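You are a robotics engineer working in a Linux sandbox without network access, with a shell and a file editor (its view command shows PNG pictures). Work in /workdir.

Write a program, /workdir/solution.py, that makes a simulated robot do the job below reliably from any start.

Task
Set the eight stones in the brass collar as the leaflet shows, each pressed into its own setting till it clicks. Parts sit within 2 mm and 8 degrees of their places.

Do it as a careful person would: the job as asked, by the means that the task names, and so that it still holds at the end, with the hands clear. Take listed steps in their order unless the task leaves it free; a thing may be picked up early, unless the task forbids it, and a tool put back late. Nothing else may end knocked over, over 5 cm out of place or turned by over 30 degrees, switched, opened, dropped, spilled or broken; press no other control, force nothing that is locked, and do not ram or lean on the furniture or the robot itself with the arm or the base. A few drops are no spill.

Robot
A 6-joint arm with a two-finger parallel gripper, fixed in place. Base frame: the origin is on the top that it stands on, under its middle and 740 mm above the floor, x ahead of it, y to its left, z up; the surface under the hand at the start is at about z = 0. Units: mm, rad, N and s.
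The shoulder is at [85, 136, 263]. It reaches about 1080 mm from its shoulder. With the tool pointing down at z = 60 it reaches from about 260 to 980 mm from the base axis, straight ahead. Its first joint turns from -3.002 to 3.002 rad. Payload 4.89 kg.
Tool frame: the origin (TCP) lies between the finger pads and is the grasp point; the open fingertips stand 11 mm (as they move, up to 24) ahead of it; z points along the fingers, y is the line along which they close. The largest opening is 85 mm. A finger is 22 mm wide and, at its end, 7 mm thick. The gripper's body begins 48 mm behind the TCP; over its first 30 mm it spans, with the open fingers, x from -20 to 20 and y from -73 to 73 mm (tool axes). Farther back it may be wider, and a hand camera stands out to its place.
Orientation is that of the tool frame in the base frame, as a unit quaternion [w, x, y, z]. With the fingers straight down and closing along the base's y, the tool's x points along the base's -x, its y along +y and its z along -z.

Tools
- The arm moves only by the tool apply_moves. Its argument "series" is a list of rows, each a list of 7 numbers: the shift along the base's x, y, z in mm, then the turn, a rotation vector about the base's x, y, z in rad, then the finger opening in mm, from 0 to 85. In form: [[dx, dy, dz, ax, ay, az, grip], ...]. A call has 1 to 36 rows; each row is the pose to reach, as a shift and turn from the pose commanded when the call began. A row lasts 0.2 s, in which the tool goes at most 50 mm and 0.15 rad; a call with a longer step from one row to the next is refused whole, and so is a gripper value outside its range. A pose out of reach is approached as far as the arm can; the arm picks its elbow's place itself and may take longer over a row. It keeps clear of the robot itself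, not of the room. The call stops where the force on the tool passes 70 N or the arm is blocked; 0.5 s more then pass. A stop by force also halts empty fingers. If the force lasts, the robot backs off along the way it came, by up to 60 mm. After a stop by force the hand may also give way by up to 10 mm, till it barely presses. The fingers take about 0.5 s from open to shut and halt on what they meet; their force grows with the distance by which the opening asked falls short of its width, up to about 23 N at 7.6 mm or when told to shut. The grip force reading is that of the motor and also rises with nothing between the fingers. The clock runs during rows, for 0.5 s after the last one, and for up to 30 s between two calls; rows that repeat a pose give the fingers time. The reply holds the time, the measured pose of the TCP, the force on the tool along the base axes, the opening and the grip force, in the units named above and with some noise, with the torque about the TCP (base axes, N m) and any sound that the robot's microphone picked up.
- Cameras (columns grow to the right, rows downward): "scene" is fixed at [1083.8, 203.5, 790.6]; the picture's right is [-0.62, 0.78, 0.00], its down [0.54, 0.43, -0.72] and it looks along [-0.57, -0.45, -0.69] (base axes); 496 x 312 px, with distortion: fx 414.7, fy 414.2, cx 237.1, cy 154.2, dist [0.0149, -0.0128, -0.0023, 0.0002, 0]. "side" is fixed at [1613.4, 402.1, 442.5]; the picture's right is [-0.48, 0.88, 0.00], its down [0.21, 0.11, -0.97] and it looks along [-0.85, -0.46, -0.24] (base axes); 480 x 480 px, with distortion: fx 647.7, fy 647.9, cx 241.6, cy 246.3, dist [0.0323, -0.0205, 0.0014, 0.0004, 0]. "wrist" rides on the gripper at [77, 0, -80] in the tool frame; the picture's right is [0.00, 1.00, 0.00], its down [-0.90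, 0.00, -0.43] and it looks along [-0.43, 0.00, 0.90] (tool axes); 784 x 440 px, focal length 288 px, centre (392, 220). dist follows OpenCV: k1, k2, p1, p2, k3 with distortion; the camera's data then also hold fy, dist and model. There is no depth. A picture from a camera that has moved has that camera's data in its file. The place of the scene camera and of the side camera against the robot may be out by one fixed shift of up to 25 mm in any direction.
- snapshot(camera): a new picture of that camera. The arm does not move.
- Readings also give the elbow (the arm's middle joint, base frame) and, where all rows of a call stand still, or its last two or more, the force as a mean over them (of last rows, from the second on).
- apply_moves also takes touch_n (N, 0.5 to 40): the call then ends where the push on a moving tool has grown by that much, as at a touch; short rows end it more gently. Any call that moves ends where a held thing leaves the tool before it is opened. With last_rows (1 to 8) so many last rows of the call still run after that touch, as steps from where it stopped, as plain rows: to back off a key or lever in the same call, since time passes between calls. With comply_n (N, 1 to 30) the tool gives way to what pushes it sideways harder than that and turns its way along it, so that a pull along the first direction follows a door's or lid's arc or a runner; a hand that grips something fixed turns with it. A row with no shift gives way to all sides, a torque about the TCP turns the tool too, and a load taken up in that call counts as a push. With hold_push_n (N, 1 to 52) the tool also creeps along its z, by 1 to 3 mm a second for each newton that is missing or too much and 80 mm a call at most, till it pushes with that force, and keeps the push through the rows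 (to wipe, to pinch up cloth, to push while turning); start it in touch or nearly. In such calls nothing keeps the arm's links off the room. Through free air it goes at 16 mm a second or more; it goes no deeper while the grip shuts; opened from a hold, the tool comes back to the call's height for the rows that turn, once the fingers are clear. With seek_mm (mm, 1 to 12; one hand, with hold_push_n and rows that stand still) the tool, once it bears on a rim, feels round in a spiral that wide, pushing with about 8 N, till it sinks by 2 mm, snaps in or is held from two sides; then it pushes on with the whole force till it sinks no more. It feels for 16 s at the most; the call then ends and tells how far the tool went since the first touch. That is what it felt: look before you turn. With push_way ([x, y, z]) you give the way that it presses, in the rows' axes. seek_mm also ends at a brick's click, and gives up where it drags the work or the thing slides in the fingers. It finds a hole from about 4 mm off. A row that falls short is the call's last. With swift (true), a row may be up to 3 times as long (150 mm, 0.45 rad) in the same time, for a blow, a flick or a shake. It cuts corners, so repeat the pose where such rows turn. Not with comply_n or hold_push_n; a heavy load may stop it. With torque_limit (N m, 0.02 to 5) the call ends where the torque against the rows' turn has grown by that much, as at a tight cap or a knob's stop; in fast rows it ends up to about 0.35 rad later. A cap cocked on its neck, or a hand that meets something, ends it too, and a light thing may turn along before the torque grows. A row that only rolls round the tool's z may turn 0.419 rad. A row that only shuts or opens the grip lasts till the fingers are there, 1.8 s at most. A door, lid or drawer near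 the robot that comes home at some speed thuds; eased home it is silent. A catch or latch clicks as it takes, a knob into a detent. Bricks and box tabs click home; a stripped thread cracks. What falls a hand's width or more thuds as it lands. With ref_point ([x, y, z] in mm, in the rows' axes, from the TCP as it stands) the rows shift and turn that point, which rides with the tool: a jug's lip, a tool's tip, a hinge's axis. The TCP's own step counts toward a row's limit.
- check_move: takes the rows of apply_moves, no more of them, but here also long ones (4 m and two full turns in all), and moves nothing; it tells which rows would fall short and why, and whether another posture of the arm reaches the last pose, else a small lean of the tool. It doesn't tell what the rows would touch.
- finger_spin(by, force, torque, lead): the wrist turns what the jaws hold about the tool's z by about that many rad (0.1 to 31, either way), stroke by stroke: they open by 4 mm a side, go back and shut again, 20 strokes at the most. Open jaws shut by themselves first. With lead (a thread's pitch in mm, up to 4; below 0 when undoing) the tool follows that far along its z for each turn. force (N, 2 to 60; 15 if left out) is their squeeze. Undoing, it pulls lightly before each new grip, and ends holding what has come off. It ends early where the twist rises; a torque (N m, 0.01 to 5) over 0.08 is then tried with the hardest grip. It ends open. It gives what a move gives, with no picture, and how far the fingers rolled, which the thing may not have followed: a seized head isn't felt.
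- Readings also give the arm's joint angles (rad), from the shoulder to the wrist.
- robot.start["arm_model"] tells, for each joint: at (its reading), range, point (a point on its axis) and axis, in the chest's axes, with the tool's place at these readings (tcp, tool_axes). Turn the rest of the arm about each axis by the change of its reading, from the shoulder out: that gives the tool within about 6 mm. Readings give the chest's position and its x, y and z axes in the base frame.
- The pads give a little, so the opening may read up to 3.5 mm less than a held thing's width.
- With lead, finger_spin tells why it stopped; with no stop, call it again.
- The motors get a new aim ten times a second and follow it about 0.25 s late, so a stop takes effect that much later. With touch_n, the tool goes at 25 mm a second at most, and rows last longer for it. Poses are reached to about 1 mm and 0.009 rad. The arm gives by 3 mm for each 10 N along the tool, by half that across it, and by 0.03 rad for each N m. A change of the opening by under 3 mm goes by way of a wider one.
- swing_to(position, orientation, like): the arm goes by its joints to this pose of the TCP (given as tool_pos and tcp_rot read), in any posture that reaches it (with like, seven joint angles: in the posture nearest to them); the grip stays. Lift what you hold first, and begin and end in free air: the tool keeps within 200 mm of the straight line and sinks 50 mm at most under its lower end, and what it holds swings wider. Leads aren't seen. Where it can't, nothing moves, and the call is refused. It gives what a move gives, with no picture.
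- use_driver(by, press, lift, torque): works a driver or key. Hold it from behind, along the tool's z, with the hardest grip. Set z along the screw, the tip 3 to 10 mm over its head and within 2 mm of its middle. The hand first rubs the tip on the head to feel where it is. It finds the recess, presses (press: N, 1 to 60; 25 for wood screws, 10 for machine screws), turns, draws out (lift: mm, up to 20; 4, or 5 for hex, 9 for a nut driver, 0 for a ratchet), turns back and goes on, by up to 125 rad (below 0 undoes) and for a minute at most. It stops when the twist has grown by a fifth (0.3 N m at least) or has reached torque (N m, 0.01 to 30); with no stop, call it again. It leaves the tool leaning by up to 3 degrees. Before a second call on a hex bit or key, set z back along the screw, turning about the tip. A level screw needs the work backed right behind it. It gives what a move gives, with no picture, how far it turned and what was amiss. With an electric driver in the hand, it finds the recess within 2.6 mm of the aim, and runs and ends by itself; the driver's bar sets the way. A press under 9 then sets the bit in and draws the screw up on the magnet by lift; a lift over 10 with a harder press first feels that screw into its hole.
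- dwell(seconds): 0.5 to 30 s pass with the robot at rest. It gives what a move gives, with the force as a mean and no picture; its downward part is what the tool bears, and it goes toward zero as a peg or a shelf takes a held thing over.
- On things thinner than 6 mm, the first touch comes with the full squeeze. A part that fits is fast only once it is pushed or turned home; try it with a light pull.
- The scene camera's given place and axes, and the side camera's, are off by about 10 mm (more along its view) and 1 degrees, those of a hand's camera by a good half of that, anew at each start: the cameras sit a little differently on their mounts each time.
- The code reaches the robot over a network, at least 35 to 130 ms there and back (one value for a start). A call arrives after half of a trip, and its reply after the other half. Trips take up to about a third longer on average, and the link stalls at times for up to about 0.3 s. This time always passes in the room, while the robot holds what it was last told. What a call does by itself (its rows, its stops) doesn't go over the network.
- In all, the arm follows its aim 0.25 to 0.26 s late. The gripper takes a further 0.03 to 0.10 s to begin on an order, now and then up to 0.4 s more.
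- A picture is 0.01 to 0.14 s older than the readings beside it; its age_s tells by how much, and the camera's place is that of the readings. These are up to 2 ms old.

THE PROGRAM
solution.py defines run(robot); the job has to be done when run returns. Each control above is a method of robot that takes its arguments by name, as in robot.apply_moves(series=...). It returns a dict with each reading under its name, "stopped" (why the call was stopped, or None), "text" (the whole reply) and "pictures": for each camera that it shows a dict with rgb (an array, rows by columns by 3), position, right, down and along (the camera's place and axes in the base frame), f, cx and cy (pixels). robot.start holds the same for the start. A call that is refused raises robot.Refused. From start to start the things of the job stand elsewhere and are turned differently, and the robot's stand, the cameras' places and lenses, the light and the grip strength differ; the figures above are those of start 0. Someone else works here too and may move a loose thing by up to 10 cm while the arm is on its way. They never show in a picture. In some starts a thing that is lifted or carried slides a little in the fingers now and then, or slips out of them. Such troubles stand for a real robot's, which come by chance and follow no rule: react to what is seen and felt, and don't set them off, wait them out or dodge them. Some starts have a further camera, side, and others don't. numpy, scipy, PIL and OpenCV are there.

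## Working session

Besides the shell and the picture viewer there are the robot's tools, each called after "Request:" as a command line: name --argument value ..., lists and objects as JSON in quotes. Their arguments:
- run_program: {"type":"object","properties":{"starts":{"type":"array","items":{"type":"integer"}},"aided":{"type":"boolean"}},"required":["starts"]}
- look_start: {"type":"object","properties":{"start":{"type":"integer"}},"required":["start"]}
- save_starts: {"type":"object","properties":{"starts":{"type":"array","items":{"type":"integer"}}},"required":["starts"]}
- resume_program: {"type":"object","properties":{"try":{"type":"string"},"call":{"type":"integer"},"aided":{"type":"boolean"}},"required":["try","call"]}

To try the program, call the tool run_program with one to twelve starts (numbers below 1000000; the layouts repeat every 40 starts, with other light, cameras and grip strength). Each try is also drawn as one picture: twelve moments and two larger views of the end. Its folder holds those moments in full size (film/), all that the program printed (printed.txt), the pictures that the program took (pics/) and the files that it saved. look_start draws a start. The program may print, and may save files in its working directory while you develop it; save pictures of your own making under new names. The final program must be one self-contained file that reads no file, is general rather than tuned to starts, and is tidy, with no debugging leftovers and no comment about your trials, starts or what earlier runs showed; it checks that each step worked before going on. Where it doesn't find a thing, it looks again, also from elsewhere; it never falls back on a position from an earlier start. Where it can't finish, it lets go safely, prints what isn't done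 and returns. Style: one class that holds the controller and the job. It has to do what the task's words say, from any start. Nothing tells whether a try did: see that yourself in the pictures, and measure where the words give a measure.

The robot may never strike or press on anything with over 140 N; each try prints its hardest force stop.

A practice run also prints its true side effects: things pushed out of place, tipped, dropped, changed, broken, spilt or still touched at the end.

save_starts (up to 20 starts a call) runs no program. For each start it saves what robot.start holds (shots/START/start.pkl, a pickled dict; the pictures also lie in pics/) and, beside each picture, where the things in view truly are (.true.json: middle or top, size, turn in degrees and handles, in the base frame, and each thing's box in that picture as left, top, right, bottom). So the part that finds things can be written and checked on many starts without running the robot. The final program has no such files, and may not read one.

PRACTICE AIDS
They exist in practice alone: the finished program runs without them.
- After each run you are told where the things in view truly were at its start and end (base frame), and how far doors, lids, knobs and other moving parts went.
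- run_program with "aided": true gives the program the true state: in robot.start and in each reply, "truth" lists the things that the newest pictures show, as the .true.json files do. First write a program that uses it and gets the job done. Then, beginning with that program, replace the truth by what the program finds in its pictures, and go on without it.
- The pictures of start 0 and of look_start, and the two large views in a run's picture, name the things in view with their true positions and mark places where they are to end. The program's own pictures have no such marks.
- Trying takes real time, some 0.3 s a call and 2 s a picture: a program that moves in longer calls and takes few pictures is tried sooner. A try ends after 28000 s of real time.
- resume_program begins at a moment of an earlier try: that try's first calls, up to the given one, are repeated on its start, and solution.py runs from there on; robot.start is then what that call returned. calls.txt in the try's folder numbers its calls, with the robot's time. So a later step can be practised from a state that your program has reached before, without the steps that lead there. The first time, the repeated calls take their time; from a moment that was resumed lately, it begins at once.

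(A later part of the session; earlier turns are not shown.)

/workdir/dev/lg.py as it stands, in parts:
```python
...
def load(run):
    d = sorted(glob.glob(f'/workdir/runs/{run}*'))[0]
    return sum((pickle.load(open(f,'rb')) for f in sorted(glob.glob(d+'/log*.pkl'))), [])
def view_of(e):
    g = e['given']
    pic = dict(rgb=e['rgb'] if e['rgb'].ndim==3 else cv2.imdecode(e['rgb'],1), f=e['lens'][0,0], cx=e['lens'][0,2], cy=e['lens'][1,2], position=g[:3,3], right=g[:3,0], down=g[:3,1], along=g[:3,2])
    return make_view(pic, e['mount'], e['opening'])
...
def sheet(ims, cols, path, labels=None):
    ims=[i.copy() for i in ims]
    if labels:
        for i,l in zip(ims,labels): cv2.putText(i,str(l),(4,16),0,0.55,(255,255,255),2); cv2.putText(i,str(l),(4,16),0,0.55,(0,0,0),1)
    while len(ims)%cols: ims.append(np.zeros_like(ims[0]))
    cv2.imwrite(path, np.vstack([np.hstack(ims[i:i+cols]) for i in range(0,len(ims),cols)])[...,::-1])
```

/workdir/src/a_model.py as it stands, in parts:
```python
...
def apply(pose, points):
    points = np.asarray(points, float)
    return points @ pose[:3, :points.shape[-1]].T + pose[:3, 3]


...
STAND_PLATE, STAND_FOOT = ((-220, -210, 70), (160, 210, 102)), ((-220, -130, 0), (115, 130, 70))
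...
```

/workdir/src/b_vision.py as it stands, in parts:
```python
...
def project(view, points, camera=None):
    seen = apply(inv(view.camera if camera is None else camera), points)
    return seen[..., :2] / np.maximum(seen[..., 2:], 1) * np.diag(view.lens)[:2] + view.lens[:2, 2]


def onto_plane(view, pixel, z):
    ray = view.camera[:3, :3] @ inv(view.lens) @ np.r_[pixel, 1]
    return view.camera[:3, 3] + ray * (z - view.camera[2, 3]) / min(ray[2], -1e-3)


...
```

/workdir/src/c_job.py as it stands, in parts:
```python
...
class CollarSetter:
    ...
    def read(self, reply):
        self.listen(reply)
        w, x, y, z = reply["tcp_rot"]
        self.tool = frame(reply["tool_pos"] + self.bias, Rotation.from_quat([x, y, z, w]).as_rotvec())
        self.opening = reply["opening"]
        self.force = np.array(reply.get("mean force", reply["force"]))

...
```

```bash
cd /workdir && cat src/d_debug.py; cat dev/tr.sh dev/sm.sh; ls runs/028_start14 | head -30
```

```text
# ---- development only
import time, pickle, functools, traceback
np.set_printoptions(suppress=True, linewidth=220, precision=2)
LOG = []
def P(T): return f"[{T[0,3]:.1f} {T[1,3]:.1f} {T[2,3]:.1f} yaw {np.degrees(yaw_of(T)):.1f} tilt {np.degrees(tilt_of(T)):.1f}]"
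_fit, _refit, _measure, _way, FITS, TRUTH = fit_stone, refit_stone, stone_poses, likeliest_pose, [], [None]
def true_of(kind, pose):
    c = apply(pose, (0, 0, 6.5)); ts = [t for t in TRUTH[0] or [] if kind in t['name']]
    if not ts: return ''
    t = min(ts, key=lambda t: norm(np.array(t['centre']) - c))
    return f"| err {(c - t['centre']).round(1)} tilt {t['tilt']}" + (' WRONG' if abs(t['tilt'] - np.degrees(tilt_of(pose))) > 25 else '')
def fit_stone(kind, views, pose, sigma, *a, **k):
    r = _fit(kind, views, pose, sigma, *a, **k); FITS.append(r); return r
def refit_stone(kind, views, pose, floors):
    n = len(FITS); r = _refit(kind, views, pose, floors); LOG[-1]['fit'] = (kind, r[0])
    print(f"      refit {kind} n={len(views)} {P(r[0])} q {FITS[-1][1]:.2f} (free z {underside(kind, FITS[n][0]):.1f} tilt {np.degrees(tilt_of(FITS[n][0])):.0f} q {FITS[n][1]:.2f}) {true_of(kind, r[0])}"); return r
def stone_poses(kind, views, place):
    FITS.clear(); t0 = time.process_time(); r = _measure(kind, views, place)
    print(f"      MEASURE {kind}", *[f"tilt {np.degrees(tilt_of(p)):.0f} q {[q for f, q in FITS if f is p][0]:.2f}" for p in r], f"{time.process_time()-t0:.1f}s"); return r
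def likeliest_pose(kind, views, poses, floors):
    FITS.clear(); r = _way(kind, views, poses, floors); k = len(views) + 2; LOG[-1]['way'] = (kind, poses, floors)
    print("      WAY", floors, *[f"[tilt {np.degrees(tilt_of(f[0][0])):.0f} z {underside(kind, f[0][0]):.1f} q {np.array([q for _, q in f[1:-1]])}]" for f in (FITS[i:i+k] for i in range(0, len(FITS), k))]); return r
class Dbg(CollarSetter):
    t = 0; n = 0; truth = None
    def listen(self, reply):
        self.t = reply.get('t', self.t); self.truth = TRUTH[0] = reply.get('truth', self.truth)
        if reply.get('heard') or reply.get('stopped'): print(f"   t={self.t} heard {reply.get('heard')} stop {(reply.get('stopped') or '')[:60]} z {reply['tool_pos'][2]} F {reply['force']} op {reply['opening']}")
        if 'out of reach' in reply['text']: print('   SHORT', reply['text'][:400].replace(chr(10), ' '), P(self.aim))
        return super().listen(reply)
    def look(self):
        v = super().look(); self.n += 1
        LOG.append(dict(t=self.t, rgb=cv2.imencode('.png', v.rgb.astype(np.uint8))[1], given=v.given, lens=v.lens, opening=self.opening, mount=self.mount, collar=self.collar, board=self.board, leaflet=self.leaflet, caller=traceback.extract_stack()[-2].name + '/' + traceback.extract_stack()[-3].name,
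                        held=self.held and (self.held.kind, self.held.pose.copy()), done=[s.done for s in self.settings], truth=self.truth, bias=self.bias))
        print(f"    look #{self.n-1} t={self.t} {LOG[-1]['caller']} tool {self.tool[:3,3]}")
        return v
    def steer(self, goal, *a):
        super().steer(goal, *a); print(f"        steer off {(self.tool-goal)[:3,3]} aim {(self.aim-goal)[:3,3]} F {self.force}")
    def calibrate(self, v):
        r = super().calibrate(v); print(len(r), 'mount', self.mount[:3,3], turn_between(np.eye(4), self.mount)*1000, 'collar', P(self.collar)); return r
    def find_leaflet_and_stones(self, v):
        super().find_leaflet_and_stones(v); print('leaflet', P(self.leaflet), self.leaflet_half, P(inv(self.board)@self.leaflet), [(s.kind, s.place[:2].round().tolist(), round(float(s.trust),2)) for s in self.spots])
    def track_collar(self, v, *a):
        old = self.collar; super().track_collar(v, *a); print(f"      collar {P(self.collar)} moved", [ (apply(self.collar,p)-apply(old,p))[:2].round(1).tolist() for p in ((0,70),(70,-5),(-70,-5))])
    def grasps(self, stone):
        t0 = time.process_time(); r = super().grasps(stone)
        if r: g = min(r, key=lambda g: g.cost); print(f"      grasps {len(r)} best cost {g.cost:.1f} ready {g.ready} open {g.opening-g.grip.width:.1f} lean {np.degrees(np.pi-tilt_of(g.tool)):.0f} {time.process_time()-t0:.1f}s")
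        return r
    def ground(self, centre, stone=None):
        g = super().ground(centre, stone)
        if stone: LOG[-1]['ground'] = (g.centre, g.maps[0.5].astype(np.float16), stone.kind, stone.pose)
        return g
    def pick(self, stone, g):
        print(f"   t={self.t} PICK cost {g.cost:.1f} ready {g.ready} cramped {g.cramped} lean {np.degrees(np.pi-tilt_of(g.tool)):.0f} tilt {np.degrees(tilt_of(stone.pose)):.0f}")
        try: super().pick(stone, g)
        except RuntimeError: print(f"      pick failed: op {self.opening} width {g.grip.width:.1f} off {(self.tool-g.tool)[:3,3]}"); raise
        print(f"   t={self.t} held {self.held.pose[:3,3]} op {self.opening} width {self.held.width:.1f}")
    def set_grip(self, o):
        super().set_grip(o); print(f"        grip {o:.1f} -> {self.opening} z {self.tool[2,3]:.1f} F {self.force}")
    def check_hold(self, v):
        old = self.held.pose; r = super().check_hold(v); print(f"      HOLD {self.held.kind} {r} moved {(self.held.pose-old)[:3,3]} turn {np.degrees(turn_between(old, self.held.pose)[2]):.1f} q {FITS[-1][1]:.2f}"); return r
    def press(self, s):
        super().press(s); print(f"   t={self.t} PRESS {s.kind} -> {s.done}")
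    def nudge(self, s):
        print(f"   t={self.t} NUDGE"); super().nudge(s)
    def put_aside(self):
        print(f"   t={self.t} ASIDE"); super().put_aside(); print(f"      aside lean {np.degrees(np.pi-tilt_of(self.tool)):.0f}")
    def set_stone(self, kind):
        print(f"== t={self.t} {kind} clicks {self.clicks}"); super().set_stone(kind)
class Quiet:
    """keeps the tool's reply short: the details go to a file"""
    def __init__(self): self.f = open('detail.txt', 'w')
    def __call__(self, *a):
        text = ' '.join(str(x) for x in a); self.f.write(text + chr(10)); self.f.flush()
        if text.startswith(('END', 'All eight', 'Not set')): _print(text[:110])
_print, CLASS = print, [Dbg]
def run(robot):
    global print
    print = Quiet()
    cm = robot.check_move
    def check_move(**k):
        r = cm(**k)
        if 'fall short' in r['text']: print('        CHECK', r['text'][:230].replace(chr(10), ' '))
        return r
    try: robot.check_move = check_move
    except Exception as e: print('no hook', e)
    d = CLASS[0](robot)
    try: d.run()
    finally:
        print('END t', d.t, 'clicks', d.clicks, 'looks', d.n)
        for k in range(0, len(LOG), 60): pickle.dump(LOG[k:k+60], open(f'log{k//60:02}.pkl', 'wb'))
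#!/bin/sh
# only the unusual lines of some runs
for d in /workdir/runs/$1*; do echo "#### $(basename $d) checks $(grep -c CHECK $d/detail.txt) picks $(grep -c PICK $d/detail.txt) asides $(grep -c ASIDE $d/detail.txt) $(grep 'mount' $d/detail.txt | cut -c1-3) $(grep '^leaflet' $d/detail.txt | grep -o '\] [0-9.]* \[')"
grep "Trouble\|WRONG\|NUDGE\|-> False$\|SHORT\|HOLD [a-z]* False\|pick failed\|heard [^Ns]\|passed its limit\|something\|Not set\|cramped True\|left the\|slip" $d/detail.txt | cut -c1-${2:-170} | head -${3:-25}; done
#!/bin/sh
# summary of a run
grep -v "steer\|   grip \|look #\|grasps \|CHECK" $1/detail.txt | cut -c1-${2:-150}
calls.txt
detail.txt
film
film.png
log00.pkl
pics
printed.txt
solution.py
```

```bash
cd /workdir && grep -n "t=2[5-9][0-9]\|t=3[0-9][0-9]" runs/028_start14/detail.txt | head -3; awk 'NR>=1' runs/028_start14/detail.txt | grep -v "steer\|   grip " | tail -130 | cut -c1-420
```

```text
167:== t=251.0 lapis clicks 5
168:    look #37 t=254.8 look_at/<genexpr> tool [ 135.66 -697.83  297.83]
170:    look #38 t=260.1 look_at/<genexpr> tool [ 149.28 -300.09  299.25]
    look #35 t=226.2 approach/set_stone tool [  62.1  -646.81   54.25]
      refit lapis n=3 [61.3 -645.5 0.0 yaw 41.6 tilt 0.0] q 0.77 (free z 0.5 tilt 1 q 0.73) | err [ 0.3 -0.5 -0.5] tilt 0
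      grasps 133 best cost 0.2 ready True open 8.0 lean 0 0.4s
   t=226.2 PICK cost 0.2 ready True cramped False lean 0 tilt 0
   t=236.7 held [ 0.27  0.   28.04] op 20.1 width 19.5
    look #36 t=241.1 insert/set_stone tool [ 157.71 -564.09   52.48]
      HOLD lapis True moved [-0.19  0.01  0.  ] turn -0.4 q 0.84
      collar [148.7 -499.2 17.0 yaw -90.2 tilt 0.0] moved [[1.1, -0.3], [0.7, 0.2], [1.6, 0.2]]
   t=247.5 heard snap stop  z 44.9 F [0.0, -4.9, 0.1] op 20.1
== t=251.0 lapis clicks 5
    look #37 t=254.8 look_at/<genexpr> tool [ 135.66 -697.83  297.83]
        CHECK would fall short: row 8 (row 8: the arm would meet the robot's body; short by 30.0 mm and 0.052 rad; no clear posture reaches the last pose from here; it does with the tool turned by [0.209, 0.122, 0.07] rad about the base axes)
    look #38 t=260.1 look_at/<genexpr> tool [ 149.28 -300.09  299.25]
        CHECK would fall short: row 6 (row 6: the arm would meet the robot's body; short by 14.0 mm and 0.052 rad; no clear posture reaches the last pose from here; it does with the tool turned by [-0.122, 0.192, 0.122] rad about the base axes)
        CHECK would fall short: row 10 (row 10: the arm would meet the robot's body; short by 8.0 mm and 0.035 rad; no clear posture reaches the last pose from here; it does with the tool turned by [0.192, -0.122, -0.122] rad about the base axe
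    look #39 t=263.4 look_at/inspect tool [ 141.16 -179.76  137.6 ]
    look #40 t=267.1 look_at/look_aslant tool [ 211.54 -236.08   96.12]
      MEASURE lapis tilt 5 q 0.66 tilt 10 q 0.60 1.6s
      WAY [4.] [tilt 6 z 3.6 q [0.66 0.86]] [tilt 175 z -0.2 q [0.86 0.61]] [tilt 8 z 3.5 q [0.61 0.61]]
    look #41 t=271.4 look_at/look_aslant tool [ 169.61 -239.3    55.76]
      WAY [4.] [tilt 4 z 4.1 q [0.66 0.82 0.88]] [tilt 177 z 0.6 q [0.74 0.7  0.64]] [tilt 3 z 4.4 q [0.89 0.64 0.63]] [tilt 178 z 1.0 q []]
      refit lapis n=2 [143.7 -194.4 4.0 yaw 51.2 tilt 0.0] q 0.64 (free z 3.7 tilt 5 q 0.66) | err [ 0.7  0.6 -0.5] tilt 0
      grasps 28 best cost 17.7 ready False open 8.0 lean 41 0.3s
   SHORT t: 275.7 tool_pos: [164.5, -229.5, 110.3] tcp_rot: [-0.099, 0.987, -0.053, -0.111] force: [0.1, -0.4, -0.7] torque: [-0.03, 0.02, -0.01] opening: 39.7 grip_force: 0.1 joint angles: [-1.496, -0.07, 0.0, 2.608, 2.309, 1.765, 1.775] elbow: [64.8, 31.1, 688.2] out of reach, approached as far as the arm can: row 10 (row 10: the arm would meet the robot's body; short by 2.0 mm and 0.157 rad) joints allo [169.6 -23
Trouble: the arm fell short of its aim
== t=276.5 lapis clicks 5
        CHECK would fall short: row 1, 2, 3 (row 1: the arm would meet the robot's body; short by 15.0 mm and 0.105 rad; no clear posture reaches the last pose from here)
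        CHECK would fall short: row 1, 2, 3, 4, 5, 6 (row 1: the arm would meet the robot's body; short by 8.0 mm and 0.087 rad; no clear posture reaches the last pose from here)
        CHECK would fall short: row 1, 2, 3, 4, 5, 6, 7, 8, 9, 10 (row 1: the arm would meet the robot's body; short by 5.0 mm and 0.105 rad; no clear posture reaches the last pose from here)
        CHECK would fall short: row 1, 2, 3 (row 1: the arm would meet the robot's body; short by 15.0 mm and 0.105 rad; another posture of the arm reaches the last pose)
        CHECK would fall short: row 1, 2, 3 (row 1: the arm would meet the robot's body; short by 15.0 mm and 0.105 rad; another posture of the arm reaches the last pose)
        CHECK would fall short: row 1, 2, 3 (row 1: the arm would meet the robot's body; short by 15.0 mm and 0.105 rad; another posture of the arm reaches the last pose)
        CHECK would fall short: row 1, 2, 3, 4, 5, 6 (row 1: the arm would meet the robot's body; short by 6.0 mm and 0.087 rad; another posture of the arm reaches the last pose)
        CHECK would fall short: row 1, 2, 3, 4, 5, 6 (row 1: the arm would meet the robot's body; short by 6.0 mm and 0.087 rad; another posture of the arm reaches the last pose)
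        CHECK would fall short: row 1, 2, 3, 4, 5, 6 (row 1: the arm would meet the robot's body; short by 6.0 mm and 0.087 rad; another posture of the arm reaches the last pose)
    look #42 t=280.6 look_at/inspect tool [ 148.07 -209.25  138.94]
    look #43 t=283.9 look_at/look_aslant tool [ 206.83 -239.69   95.13]
      MEASURE lapis tilt 3 q 0.88 0.2s
      WAY [4.] [tilt 3 z 3.0 q [0.92 0.88]] [tilt 177 z -1.0 q []]
      refit lapis n=2 [143.3 -194.3 4.0 yaw 49.8 tilt 0.0] q 0.76 (free z 3.1 tilt 3 q 0.89) | err [ 0.3  0.7 -0.5] tilt 0
      grasps 27 best cost 18.2 ready False open 8.0 lean 48 0.2s
   SHORT t: 289.1 tool_pos: [182.1, -224.2, 110.0] tcp_rot: [-0.158, 0.923, 0.338, -0.092] force: [0.7, 1.0, -0.4] torque: [0.0, -0.02, 0.03] opening: 38.8 grip_force: 0.0 joint angles: [-1.384, -0.016, 0.0, 2.559, 2.253, 1.803, 1.089] elbow: [65.5, 7.3, 687.3] out of reach, approached as far as the arm can: row 13 (row 13: the arm would meet the robot's body; short by 1.0 mm and 0.052 rad) joints allow a  [206.8 -23
Trouble: the arm fell short of its aim
== t=289.9 lapis clicks 5
        CHECK would fall short: row 1, 2, 3, 4, 5, 6, 7, 8, 9, 10 (row 1: the arm would meet the robot's body; short by 6.0 mm and 0.105 rad; no clear posture reaches the last pose from here)
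        CHECK would fall short: row 1, 2, 3, 4, 5, 6, 7, 8, 9, 10, 11, 12, 13 (row 1: the arm would meet the robot's body; short by 5.0 mm and 0.122 rad; no clear posture reaches the last pose from here)
        CHECK would fall short: row 1, 2, 3, 4, 5, 6, 7 (row 1: the arm would meet the robot's body; short by 7.0 mm and 0.105 rad; another posture of the arm reaches the last pose)
        CHECK would fall short: row 1, 2, 3, 4, 5, 6, 7 (row 1: the arm would meet the robot's body; short by 7.0 mm and 0.105 rad; another posture of the arm reaches the last pose)
        CHECK would fall short: row 1, 2, 3, 4, 5, 6, 7 (row 1: the arm would meet the robot's body; short by 7.0 mm and 0.105 rad; another posture of the arm reaches the last pose)
        CHECK would fall short: row 10, 11, 12, 13, 14, 15, 16, 17, 18, 19, 20 (row 10: the arm would meet the robot's body; short by 4.0 mm and 0.14 rad; no clear posture reaches the last pose from here)
        CHECK would fall short: row 1, 2, 3, 4, 5, 6, 7, 8, 9, 10 (row 1: the arm would meet the robot's body; short by 5.0 mm and 0.105 rad; another posture of the arm reaches the last pose)
        CHECK would fall short: row 1, 2, 3, 4, 5, 6, 7, 8, 9, 10 (row 1: the arm would meet the robot's body; short by 5.0 mm and 0.105 rad; another posture of the arm reaches the last pose)
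        CHECK would fall short: row 1, 2, 3, 4, 5, 6, 7, 8, 9, 10 (row 1: the arm would meet the robot's body; short by 5.0 mm and 0.105 rad; another posture of the arm reaches the last pose)
        CHECK would fall short: row 1, 2, 3, 4, 5, 6, 7, 8, 9, 10, 11, 12, 13 (row 1: the arm would meet the robot's body; short by 4.0 mm and 0.105 rad; another posture of the arm reaches the last pose)
        CHECK would fall short: row 1, 2, 3, 4, 5, 6, 7, 8, 9, 10, 11, 12, 13 (row 1: the arm would meet the robot's body; short by 4.0 mm and 0.105 rad; another posture of the arm reaches the last pose)
        CHECK would fall short: row 1, 2, 3, 4, 5, 6, 7, 8, 9, 10, 11, 12, 13 (row 1: the arm would meet the robot's body; short by 4.0 mm and 0.105 rad; another posture of the arm reaches the last pose)
        CHECK would fall short: row 1, 2, 3, 4, 5, 6, 7, 8, 9, 10, 11, 12, 13, 14, 15, 16, 17, 18, 19, 20, 21, 22, 23, 24, 25, 26, 27, 28, 29 (row 1: the arm would meet the robot's body; short by 2.0 mm and 0.122 rad; no clear posture reaches t
   SHORT t: 292.4 tool_pos: [181.7, -223.7, 110.5] tcp_rot: [-0.158, 0.924, 0.335, -0.091] force: [-0.1, 1.0, -0.1] torque: [-0.01, -0.01, -0.01] opening: 85.4 grip_force: 0.1 joint angles: [-1.386, -0.019, 0.0, 2.559, 2.25, 1.801, 1.094] elbow: [65.2, 9.2, 686.2] out of reach, approached as far as the arm can: row 1 (row 1: the arm would meet the robot's body; short by 3.0 mm and 0.105 rad) joints allow a [182.2 -22
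Trouble: the arm fell short of its aim
== t=293.1 lapis clicks 5
        CHECK would fall short: row 8, 9, 10 (row 8: the arm would meet the robot's body; short by 6.0 mm and 0.122 rad; no clear posture reaches the last pose from here; it does with the tool turned by [0.209, -0.07, -0.122] rad about the base
        CHECK would fall short: row 12, 13 (row 12: the arm would meet the robot's body; short by 4.0 mm and 0.105 rad; no clear posture reaches the last pose from here; it does with the tool turned by [-0.244, 0.0, 0.087] rad about the base ax
    look #44 t=296.4 look_at/inspect tool [ 158.53 -192.71  138.33]
    look #45 t=299.6 look_at/look_aslant tool [ 214.27 -221.28   96.42]
      MEASURE lapis tilt 2 q 0.74 tilt 45 q 0.73 1.4s
      WAY [4.] [tilt 2 z 4.7 q [0.97 0.73]] [tilt 179 z 0.7 q [0.72 0.67]] [tilt 45 z -2.8 q [0.66 0.72]]
    look #46 t=303.2 look_at/look_aslant tool [ 242.66 -229.78   62.38]
      WAY [4.] [tilt 1 z 4.5 q [0.97 0.73 0.94]] [tilt 178 z 0.9 q [0.73 0.57 0.36]] [tilt 40 z -2.8 q [0.36 0.38 0.71]] [tilt 142 z -1.8 q []]
      refit lapis n=2 [143.3 -194.6 4.0 yaw 49.9 tilt 0.0] q 0.71 (free z 4.7 tilt 1 q 0.74) | err [ 0.3  0.4 -0.5] tilt 0
      grasps 29 best cost 17.4 ready False open 8.0 lean 41 0.2s
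   SHORT t: 309.5 tool_pos: [182.0, -212.9, 112.2] tcp_rot: [-0.325, 0.687, 0.647, -0.059] force: [0.4, -0.3, 0.1] torque: [0.02, 0.02, -0.02] opening: 38.5 grip_force: 0.1 joint angles: [-1.244, 0.152, 0.0, 2.405, 1.977, 1.936, 0.496] elbow: [84.9, -61.0, 682.1] out of reach, approached as far as the arm can: row 18 (row 18: the arm would meet the robot's body; short by 5.0 mm and 0.157 rad) joints allow  [242.7 -22
Trouble: the arm fell short of its aim
== t=310.3 lapis clicks 5
        CHECK would fall short: row 1, 2, 3, 4, 5, 6, 7, 8, 9, 10, 11, 12, 13, 14, 15 (row 1: the arm would meet the robot's body; short by 4.0 mm and 0.122 rad; no clear posture reaches the last pose from here)
        CHECK would fall short: row 1, 2, 3, 4, 5, 6, 7, 8, 9, 10, 11, 12, 13, 14, 15, 16, 17, 18 (row 1: the arm would meet the robot's body; short by 3.0 mm and 0.122 rad; no clear posture reaches the last pose from here)
        CHECK would fall short: row 1, 2, 3, 4, 5, 6, 7, 8, 9, 10, 11, 12, 13, 14, 15, 16, 17, 18, 19, 20, 21, 22, 23 (row 1: the arm would meet the robot's body; short by 2.0 mm and 0.122 rad; no clear posture reaches the last pose from here)
    look #47 t=315.0 look_at/inspect tool [ 157.63 -199.13  138.79]
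    look #48 t=318.3 look_at/look_aslant tool [ 201.15 -244.86   95.65]
      MEASURE lapis tilt 2 q 0.93 0.2s
      WAY [4.] [tilt 1 z 3.5 q [0.9  0.97]] [tilt 179 z -0.6 q []]
      refit lapis n=2 [143.6 -194.1 4.0 yaw 50.3 tilt 0.0] q 0.89 (free z 3.4 tilt 2 q 0.90) | err [ 0.6  0.9 -0.5] tilt 0
      grasps 26 best cost 18.3 ready False open 8.0 lean 48 0.2s
   SHORT t: 323.4 tool_pos: [180.3, -226.3, 110.3] tcp_rot: [-0.145, 0.943, 0.284, -0.095] force: [0.6, -0.7, 0.8] torque: [0.0, 0.02, 0.0] opening: 39.4 grip_force: 0.1 joint angles: [-1.401, -0.026, 0.0, 2.567, 2.271, 1.794, 1.187] elbow: [63.4, 12.8, 688.5] out of reach, approached as far as the arm can: row 13 (row 13: the arm would meet the robot's body; short by 1.0 mm and 0.087 rad) joints allow a t [201.1 -24
Trouble: the arm fell short of its aim
== t=324.1 lapis clicks 5
        CHECK would fall short: row 1, 2, 3, 4, 5, 6, 7, 8, 9, 10 (row 1: the arm would meet the robot's body; short by 6.0 mm and 0.105 rad; no clear posture reaches the last pose from here)
        CHECK would fall short: row 1, 2, 3, 4, 5, 6, 7, 8, 9, 10, 11, 12, 13 (row 1: the arm would meet the robot's body; short by 4.0 mm and 0.122 rad; no clear posture reaches the last pose from here)
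        CHECK would fall short: row 1, 2, 3, 4, 5, 6, 7 (row 1: the arm would meet the robot's body; short by 7.0 mm and 0.087 rad; another posture of the arm reaches the last pose)
        CHECK would fall short: row 1, 2, 3, 4, 5, 6, 7 (row 1: the arm would meet the robot's body; short by 7.0 mm and 0.087 rad; another posture of the arm reaches the last pose)
        CHECK would fall short: row 1, 2, 3, 4, 5, 6, 7 (row 1: the arm would meet the robot's body; short by 7.0 mm and 0.087 rad; another posture of the arm reaches the last pose)
        CHECK would fall short: row 10, 11, 12, 13, 14, 15, 16, 17, 18, 19, 20, 21 (row 10: the arm would meet the robot's body; short by 2.0 mm and 0.07 rad; no clear posture reaches the last pose from here)
        CHECK would fall short: row 1, 2, 3, 4, 5, 6, 7, 8, 9, 10 (row 1: the arm would meet the robot's body; short by 4.0 mm and 0.105 rad; another posture of the arm reaches the last pose)
        CHECK would fall short: row 1, 2, 3, 4, 5, 6, 7, 8, 9, 10 (row 1: the arm would meet the robot's body; short by 4.0 mm and 0.105 rad; another posture of the arm reaches the last pose)
        CHECK would fall short: row 1, 2, 3, 4, 5, 6, 7, 8, 9, 10 (row 1: the arm would meet the robot's body; short by 4.0 mm and 0.105 rad; another posture of the arm reaches the last pose)
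    look #49 t=329.0 look_at/inspect tool [ 151.08 -208.67  137.43]
    look #50 t=332.2 look_at/look_aslant tool [ 147.76 -272.3    94.66]
      MEASURE lapis tilt 4 q 0.96 0.2s
      WAY [4.] [tilt 4 z 3.1 q [0.96 0.96]] [tilt 176 z -0.5 q []]
      refit lapis n=2 [143.7 -194.2 4.0 yaw 50.5 tilt 0.0] q 0.90 (free z 3.1 tilt 4 q 0.94) | err [ 0.7  0.8 -0.5] tilt 0
      grasps 28 best cost 17.9 ready False open 8.0 lean 41 0.2s
   SHORT t: 337.1 tool_pos: [148.7, -250.6, 111.6] tcp_rot: [-0.064, 0.978, -0.166, -0.109] force: [0.4, 0.4, 0.3] torque: [-0.01, -0.02, -0.03] opening: 39.7 grip_force: 0.1 joint angles: [-1.569, -0.068, 0.0, 2.615, 2.382, 1.763, 1.927] elbow: [69.6, 25.8, 687.9] out of reach, approached as far as the arm can: row 12 (row 12: the arm would meet the robot's body; short by 4.0 mm and 0.157 rad) joints allo [147.8 -27
Trouble: the arm fell short of its aim
== t=337.9 lapis clicks 5
        CHECK would fall short: row 1, 2, 3 (row 1: the arm would meet the robot's body; short by 20.0 mm and 0.087 rad; no clear posture reaches the last pose from here)
        CHECK would fall short: row 1, 2, 3, 4, 5, 6 (row 1: the arm would meet the robot's body; short by 10.0 mm and 0.087 rad; no clear posture reaches the last pose from here)
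        CHECK would fall short: row 1, 2, 3, 4, 5, 6, 7, 8, 9, 10, 11 (row 1: the arm would meet the robot's body; short by 5.0 mm and 0.07 rad; no clear posture reaches the last pose from here)
        CHECK would fall short: row 1, 2, 3 (row 1: the arm would meet the robot's body; short by 18.0 mm and 0.087 rad; another posture of the arm reaches the last pose)
        CHECK would fall short: row 1, 2, 3 (row 1: the arm would meet the robot's body; short by 18.0 mm and 0.087 rad; another posture of the arm reaches the last pose)
        CHECK would fall short: row 1, 2, 3 (row 1: the arm would meet the robot's body; short by 18.0 mm and 0.087 rad; another posture of the arm reaches the last pose)
        CHECK would fall short: row 1, 2, 3, 4, 5, 6 (row 1: the arm would meet the robot's body; short by 6.0 mm and 0.07 rad; another posture of the arm reaches the last pose)
        CHECK would fall short: row 1, 2, 3, 4, 5, 6 (row 1: the arm would meet the robot's body; short by 6.0 mm and 0.07 rad; another posture of the arm reaches the last pose)
        CHECK would fall short: row 1, 2, 3, 4, 5, 6 (row 1: the arm would meet the robot's body; short by 6.0 mm and 0.07 rad; another posture of the arm reaches the last pose)
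        CHECK would fall short: row 1, 2, 3, 4, 5, 6, 7 (row 1: the arm would meet the robot's body; short by 9.0 mm and 0.087 rad; another posture of the arm reaches the last pose)
        CHECK would fall short: row 1, 2, 3, 4, 5, 6, 7 (row 1: the arm would meet the robot's body; short by 9.0 mm and 0.087 rad; another posture of the arm reaches the last pose)
        CHECK would fall short: row 1, 2, 3, 4, 5, 6, 7 (row 1: the arm would meet the robot's body; short by 9.0 mm and 0.087 rad; another posture of the arm reaches the last pose)
        CHECK would fall short: row 1, 2, 3, 4, 5, 6, 7, 8, 9, 10, 11, 12, 13, 14, 15, 16, 17, 18 (row 1: the arm would meet the robot's body; short by 3.0 mm and 0.209 rad; no clear posture reaches the last pose from here)
        CHECK would fall short: row 2, 3, 4, 5, 6, 7, 8, 9, 10, 11 (row 2: the arm would meet the robot's body; short by 6.0 mm and 0.14 rad; another posture of the arm reaches the last pose)
        CHECK would fall short: row 2, 3, 4, 5, 6, 7, 8, 9, 10, 11 (row 2: the arm would meet the robot's body; short by 6.0 mm and 0.14 rad; another posture of the arm reaches the last pose)
        CHECK would fall short: row 2, 3, 4, 5, 6, 7, 8, 9, 10, 11 (row 2: the arm would meet the robot's body; short by 6.0 mm and 0.14 rad; another posture of the arm reaches the last pose)
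    look #51 t=341.8 look_at/<genexpr> tool [ 138.33 -314.69  300.13]
    look #52 t=354.0 look_at/<genexpr> tool [ 221.8  -607.79  278.64]
    look #53 t=366.6 look_at/inspect tool [ 141.75 -179.71  138.81]
    look #54 t=368.8 look_at/look_aslant tool [ 141.66 -272.82   92.87]
      MEASURE lapis tilt 3 q 0.67 tilt 96 q 0.78 1.3s
      WAY [4.] [tilt 3 z 3.8 q [0.67 0.96]] [tilt 178 z 1.0 q [0.99 0.79]] [tilt 97 z 1.7 q [0.68 0.68]]
    look #55 t=372.2 look_at/look_aslant tool [ 143.85 -245.09   56.52]
      WAY [4.] [tilt 2 z 4.0 q [0.66 0.97 0.94]] [tilt 178 z 0.9 q [0.94 0.79 0.69]] [tilt 97 z 0.6 q [0.7  0.73 0.77]] [tilt 84 z 2.3 q []]
      refit lapis n=2 [143.7 -194.4 4.0 yaw 50.7 tilt 0.0] q 0.64 (free z 3.7 tilt 3 q 0.66) | err [ 0.7  0.6 -0.5] tilt 0
      grasps 28 best cost 17.8 ready False open 8.0 lean 41 0.2s
END t 372.2 clicks 5 looks 56
```

View /workdir/runs/028_start14/film.png

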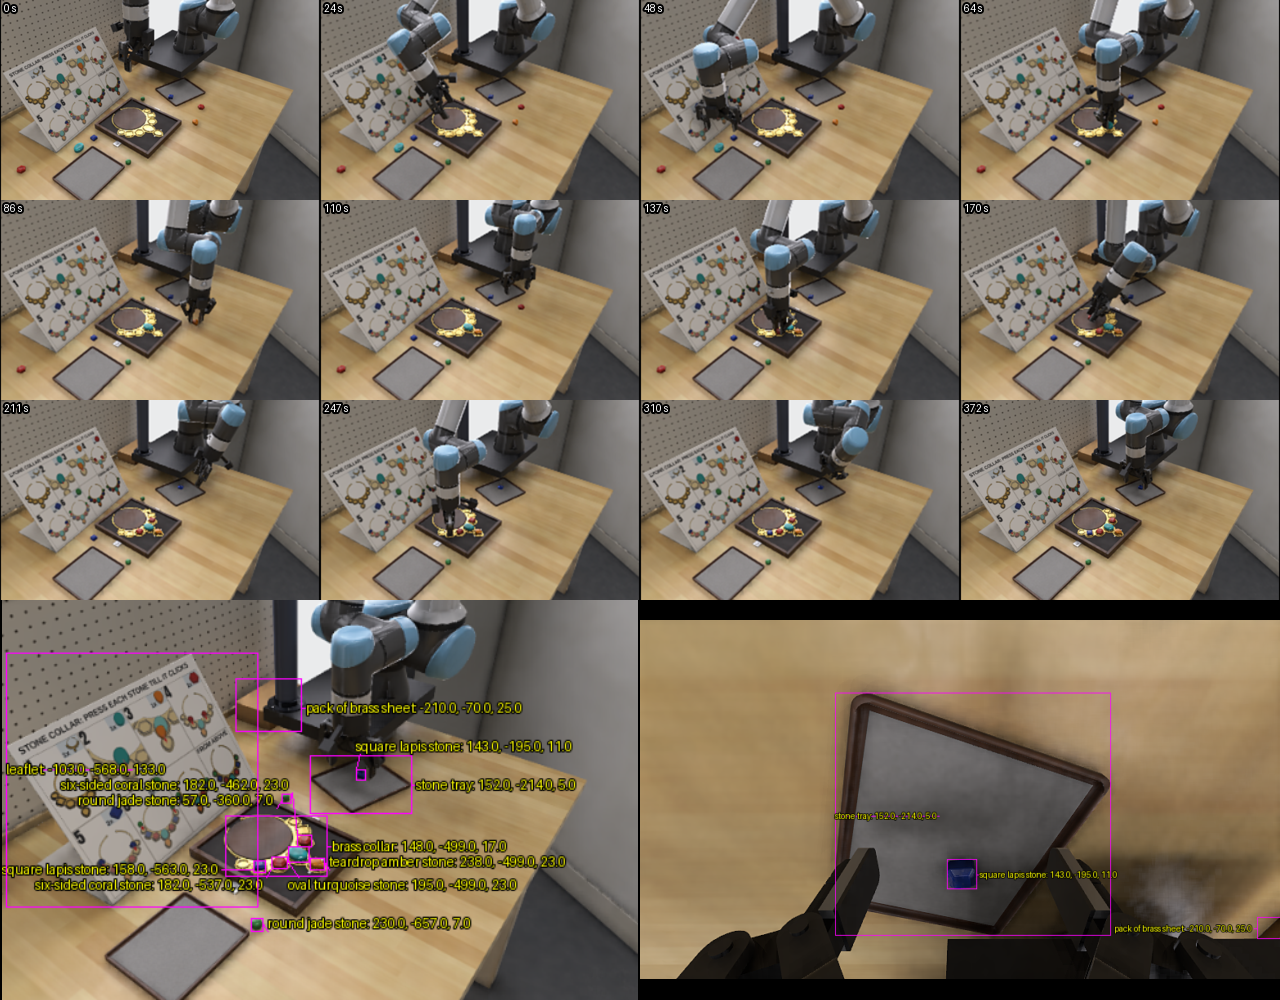

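```bash
cd /workdir && cat dev/lg.py; grep -n "" runs/028_start14/calls.txt | awk -F: '$1>0' | grep -n " 27[0-9]\.\| 28[0-9]\." | cut -c1-260 | head -50
```

```text
"""helpers to view logged looks"""
import pickle, sys, glob, numpy as np, cv2
exec(open('/workdir/src/a_model.py').read()+open('/workdir/src/b_vision.py').read()+open('/workdir/src/c_job.py').read())
def load(run):
    d = sorted(glob.glob(f'/workdir/runs/{run}*'))[0]
    return sum((pickle.load(open(f,'rb')) for f in sorted(glob.glob(d+'/log*.pkl'))), [])
def view_of(e):
    g = e['given']
    pic = dict(rgb=e['rgb'] if e['rgb'].ndim==3 else cv2.imdecode(e['rgb'],1), f=e['lens'][0,0], cx=e['lens'][0,2], cy=e['lens'][1,2], position=g[:3,3], right=g[:3,0], down=g[:3,1], along=g[:3,2])
    return make_view(pic, e['mount'], e['opening'])
def crop(v, point, half=60, z=4, marks=()):
    c = project(v, np.array(point,float)[None])[0]
    M = np.array([[z,0,half*z-z*c[0]],[0,z,half*z-z*c[1]]])
    im = cv2.warpAffine(v.rgb.astype(np.uint8), M, (2*half*z,2*half*z), flags=cv2.INTER_CUBIC)
    for pts,col in marks:
        for p in pts:
            q = (p-c)*z+half*z
            cv2.circle(im,(int(round(q[0])),int(round(q[1]))),1,col,-1)
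    return im
def outline_px(v, kind, pose):
    w,_ = silhouette(v, apply(pose, STONES[kind].solid))
    return project(v, apply(pose, w@STONES[kind].solid))
def sheet(ims, cols, path, labels=None):
    ims=[i.copy() for i in ims]
    if labels:
        for i,l in zip(ims,labels): cv2.putText(i,str(l),(4,16),0,0.55,(255,255,255),2); cv2.putText(i,str(l),(4,16),0,0.55,(0,0,0),1)
    while len(ims)%cols: ims.append(np.zeros_like(ims[0]))
    cv2.imwrite(path, np.vstack([np.hstack(ims[i:i+cols]) for i in range(0,len(ims),cols)])[...,::-1])
299:299:299 270.6 s apply_moves
300:300:300 271.4 s apply_moves
301:301:301 271.4 s snapshot
302:302:302 272.1 s check_move
303:303:303 273.1 s apply_moves
304:304:304 275.7 s apply_moves
305:305:305 276.5 s apply_moves
306:306:306 276.6 s check_move
307:307:307 276.6 s check_move
308:308:308 276.7 s check_move
309:309:309 276.8 s check_move
310:310:310 276.9 s check_move
311:311:311 277.0 s check_move
312:312:312 277.0 s check_move
313:313:313 277.1 s check_move
314:314:314 277.2 s check_move
315:315:315 277.3 s check_move
316:316:316 279.9 s apply_moves
317:317:317 280.6 s apply_moves
318:318:318 280.7 s snapshot
319:319:319 280.9 s check_move
320:320:320 283.1 s apply_moves
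321:321:321 283.9 s apply_moves
322:322:322 284.0 s snapshot
323:323:323 284.6 s check_move
324:324:324 285.9 s apply_moves
325:325:325 289.1 s apply_moves
326:326:326 289.9 s apply_moves
```

```bash
cd /workdir && cat dev/v6.py; cat dev/u13.py; cat dev/x_probe.py; head -5 runs/028_start14/calls.txt | cut -c1-300
```

```text
exec(open('/workdir/dev/lg.py').read())
import time
for run in ('021_start4','021_start18','021_start85','021_start37'):
    e=load(run)[-1]
    c=CollarSetter.__new__(CollarSetter); c.board,c.collar,c.leaflet,c.leaflet_half=e['board'],e['collar'],e['leaflet'],215; c.held=None
    print(run, (inv(c.board)@c.leaflet)[:2,3])
    for x,y in [(0,-45)]+NECK_PLACES:
        print((x,y),[int(max(c.clearance(tool_pose(apply(c.board,(x,y,NECK_Z+28)),yaw_of(c.board)+k*np.pi/6)),-99)) for k in range(12)])
    print('amber seat',[int(max(c.clearance(tool_pose(apply(c.board,(0,89,45)),yaw_of(c.board)+k*np.pi/6)),-99)) for k in range(12)])
exec(open('/workdir/dev/lg.py').read())
import json
me=SimpleNamespace(board=None)
def n_ok(x,y):
    out=[]
    for lean in LEANS:
        for k in range(24):
            if CollarSetter.clearance(me,tool_pose((0,0,0),k*np.pi/12,lean)@frame((0,0,-24))+np.pad([[x],[y],[5]],((0,1),(3,0))))>=MARGIN: out.append(abs(lean))
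        if out: return min(out)
    return None
xs=np.arange(-200,420,15); ys=np.arange(-700,300,15)
im=np.zeros((len(xs),len(ys),3),np.uint8)
for i,x in enumerate(xs):
    for j,y in enumerate(ys):
        l=n_ok(x,y); im[i,j]=(90,0,0) if l is None else (255*l,200,255*(1-l))
im=cv2.resize(im,None,fx=15,fy=15,interpolation=cv2.INTER_NEAREST)
for k in range(40):
    seen={}
    for f in glob.glob(f'shots/{k}/pics/*.true.json'):
        d=json.load(open(f)); d=d if isinstance(d,list) else d.get('things',d)
        for t in d:
            if t['name'].endswith('stone'): seen[tuple(t['centre'][:2])]=1
    for x,y in seen:
        cv2.putText(im,str(k),(int(y+707-6),int(x+207+4)),0,0.35,(0,0,0),1)
cv2.imwrite('dev/o.png',im[...,::-1])

def run(robot):
    """which poses check_move allows"""
    c = CollarSetter(robot); rng = np.random.default_rng(1); out = []
    c.follow(path_between(c.aim, tool_pose((400, -330, 230), -0.7), True))
    start = c.aim
    while len(out) < 2600:
        if len(out) % 2:
            bearing, r = rng.uniform(-2.3, -1.2), rng.uniform(230, 700)
        else:
            bearing, r = rng.uniform(-2.0, 1.0), rng.uniform(110, 380)
        tool = tool_pose((60 + r * np.cos(bearing), r * np.sin(bearing), rng.choice([30, 30, 50, 80, 130])), rng.uniform(-np.pi, np.pi), rng.uniform(-0.75, 0.95))
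        if c.clearance(tool) < -15 or posture(tool)[0][0] < -2.2: continue
        far = frame(unit((tool[:3, 3] - SHOULDER) * (1, 1, 0)) * max(0, 430 - r)) @ raised(tool, 90)
        if posture(far) is None: continue
        poses = path_between(start, far, True, 200)[::-3][::-1] + [raised(tool, 30), tool]
        text = robot.check_move(series=c.rows(poses))['text']
        out.append((tool, len(poses), text))
    pickle.dump(out, open('probe.pkl', 'wb'))
    print('END', sum('fall short' in o[2] for o in out))
1 2.7 s check_move
2 7.5 s apply_moves
3 8.8 s apply_moves
4 9.6 s apply_moves
5 9.7 s snapshot
```

```bash
cd /workdir && cat > dev/w1.py <<'EOF'
exec(open('/workdir/dev/lg.py').read())
L=load('028_start14')
ims=[]
for n in (38,39,40,41,46,55):
    v=view_of(L[n]); im=v.rgb.astype(np.uint8).copy()
    for lo,hi in (STAND_PLATE,STAND_FOOT):
        C=np.array(list(product(*zip(lo,hi))),float)
        for a in range(8):
            for b in range(a):
                if (C[a]!=C[b]).sum()==1:
                    pts=np.linspace(C[a],C[b],60); cam=apply(inv(v.camera),pts); pts=pts[cam[:,2]>10]
                    for p in project(v,pts) if len(pts) else []:
                        if abs(p).max()<3000: cv2.circle(im,(int(p[0]),int(p[1])),1,(255,0,255),-1)
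    ims.append(np.clip(255*(im/255.)**0.7,0,255).astype(np.uint8))
sheet(ims,2,'dev/o.png',[38,39,40,41,46,55])
EOF
python dev/w1.py
```

```text
(no output)
```

View /workdir/dev/o.png

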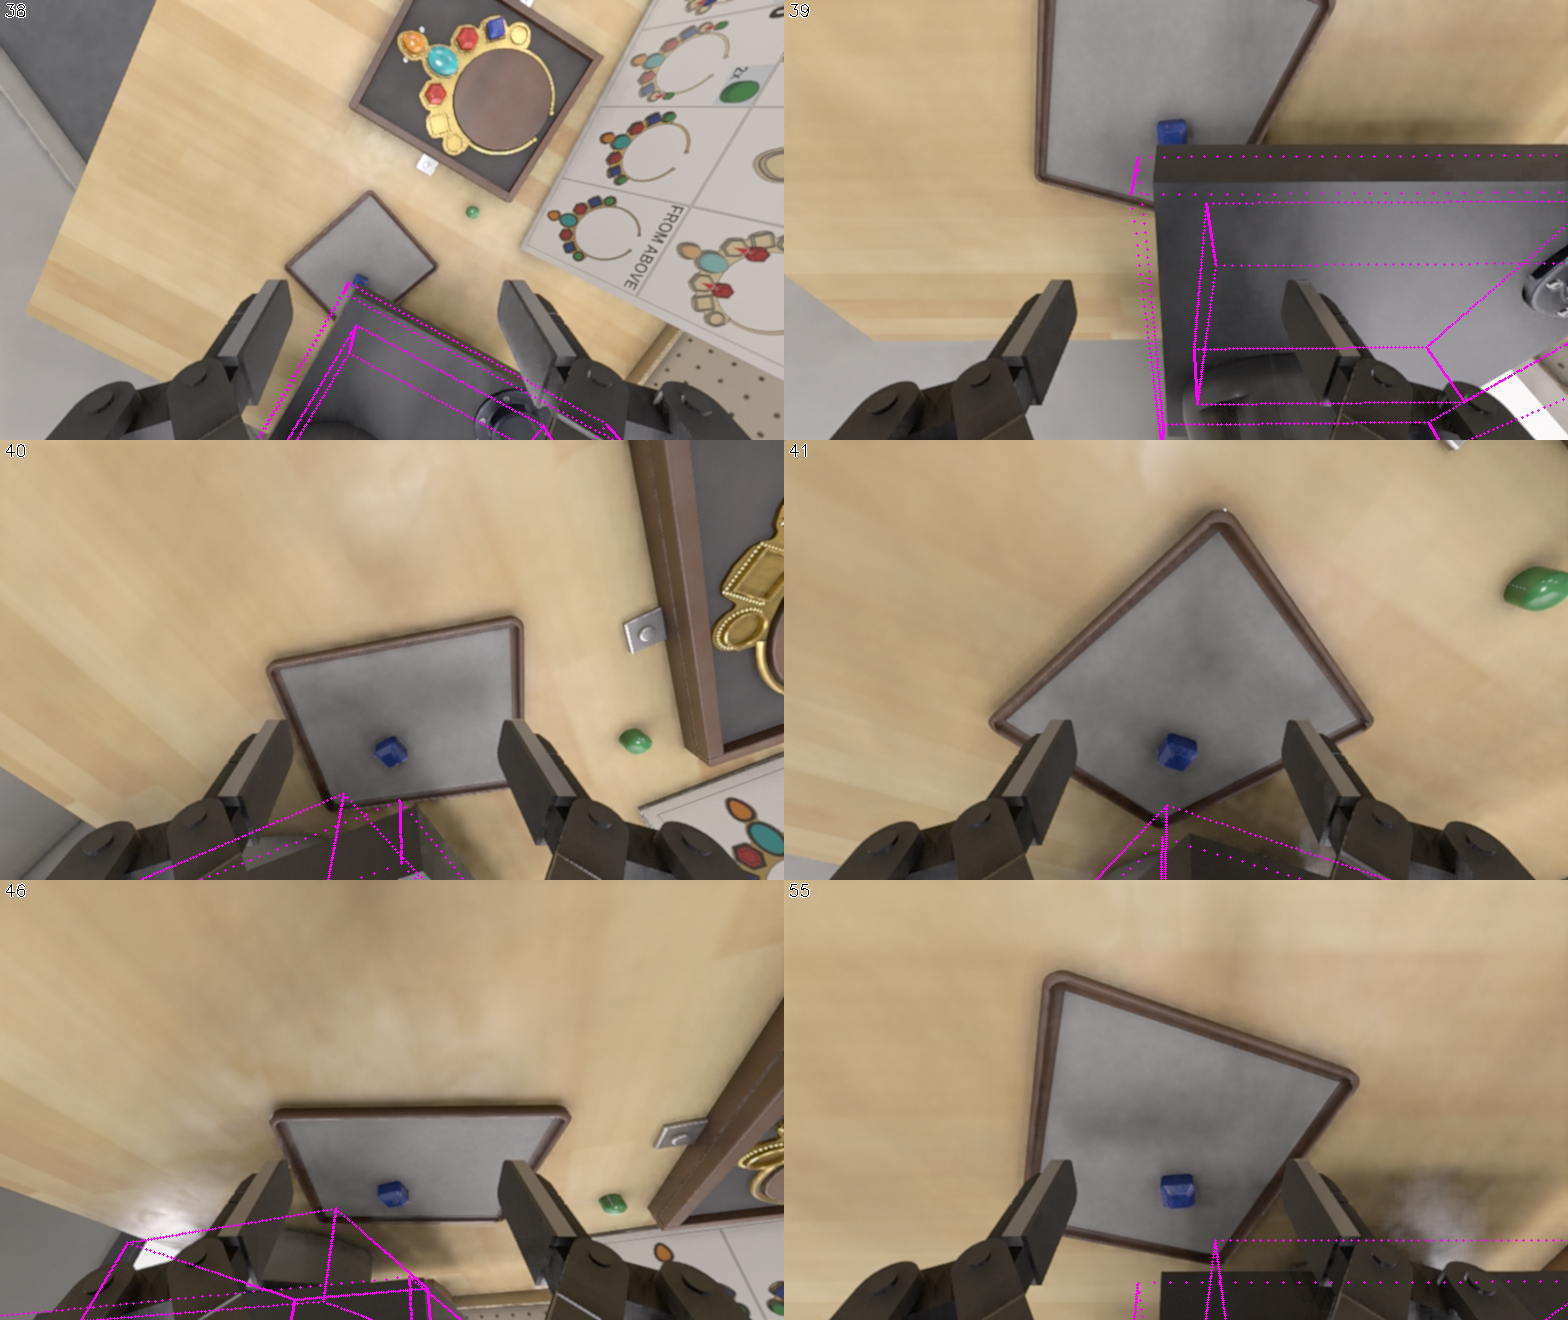

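```bash
cd /workdir && cat > dev/w2.py <<'EOF'
exec(open('/workdir/dev/lg.py').read())
L=load('028_start14')
v=view_of(L[39])
for z in (65,70,75): print(z,onto_plane(v,(373,145),z))
for z in (95,100,102): print(z,onto_plane(v,(370,182),z))
v=view_of(L[38])
for z in (95,100,102): print(z,onto_plane(v,(355,290),z))
for n in (39,42,44,47,49,53):
    v=view_of(L[n]); print(n, v.camera[:3,3].round(), v.tool[:3,3].round())
ims=[np.clip(255*(view_of(L[n]).rgb/255.)**0.6,0,255).astype(np.uint8) for n in (42,44,47,49)]
sheet(ims,2,'dev/o.png')
import pickle
for k in range(40):
    s=pickle.load(open(f'shots/{k}/start.pkl','rb'))
    print(k, s['chest position'], np.round(s['chest axes'],2).tolist(), s['arm_model']['joints'][0]['point'] if 'joints' in s['arm_model'] else list(s['arm_model'])) if k<6 else 0
EOF
python dev/w2.py
```

```text
65 [ 151.03129738 -213.99124264   65.        ]
70 [ 150.720234   -216.34283361   70.        ]
75 [ 150.40917063 -218.69442457   75.        ]
95 [ 151.12384584 -211.54932955   95.        ]
100 [ 150.71738403 -214.70696483  100.        ]
102 [ 150.55479931 -215.97001894  102.        ]
95 [ 150.66241143 -216.51849149   95.        ]
100 [ 151.06412861 -218.59156494  100.        ]
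102 [ 151.22481549 -219.42079432  102.        ]
39 [ 143. -276.  198.] [ 141. -180.  138.]
42 [ 195. -307.  174.] [ 148. -209.  139.]
44 [ 265. -171.  173.] [ 159. -193.  138.]
47 [ 265. -215.  173.] [ 158. -199.  139.]
49 [ 214. -297.  172.] [ 151. -209.  137.]
53 [ 143. -276.  199.] [ 142. -180.  139.]
0 [-0.1, -0.1, 263.1] [[1.0, 0.0, 0.0], [0.0, 1.0, 0.0], [0.0, 0.0, 1.0]] ['at', 'range', 'point', 'axis', 'slides', 'tcp', 'tool_axes']
1 [-0.0, 0.1, 262.9] [[1.0, 0.0, 0.0], [0.0, 1.0, 0.0], [0.0, 0.0, 1.0]] ['at', 'range', 'point', 'axis', 'slides', 'tcp', 'tool_axes']
2 [0.1, 0.0, 263.1] [[1.0, -0.0, 0.0], [0.0, 1.0, 0.0], [0.0, 0.0, 1.0]] ['at', 'range', 'point', 'axis', 'slides', 'tcp', 'tool_axes']
3 [0.0, -0.1, 263.0] [[1.0, 0.0, 0.0], [0.0, 1.0, 0.0], [0.0, 0.0, 1.0]] ['at', 'range', 'point', 'axis', 'slides', 'tcp', 'tool_axes']
4 [-0.0, 0.1, 263.0] [[1.0, 0.0, 0.0], [0.0, 1.0, 0.0], [0.0, 0.0, 1.0]] ['at', 'range', 'point', 'axis', 'slides', 'tcp', 'tool_axes']
5 [-0.0, 0.0, 263.0] [[1.0, 0.0, 0.0], [0.0, 1.0, 0.0], [0.0, 0.0, 1.0]] ['at', 'range', 'point', 'axis', 'slides', 'tcp', 'tool_axes']
```

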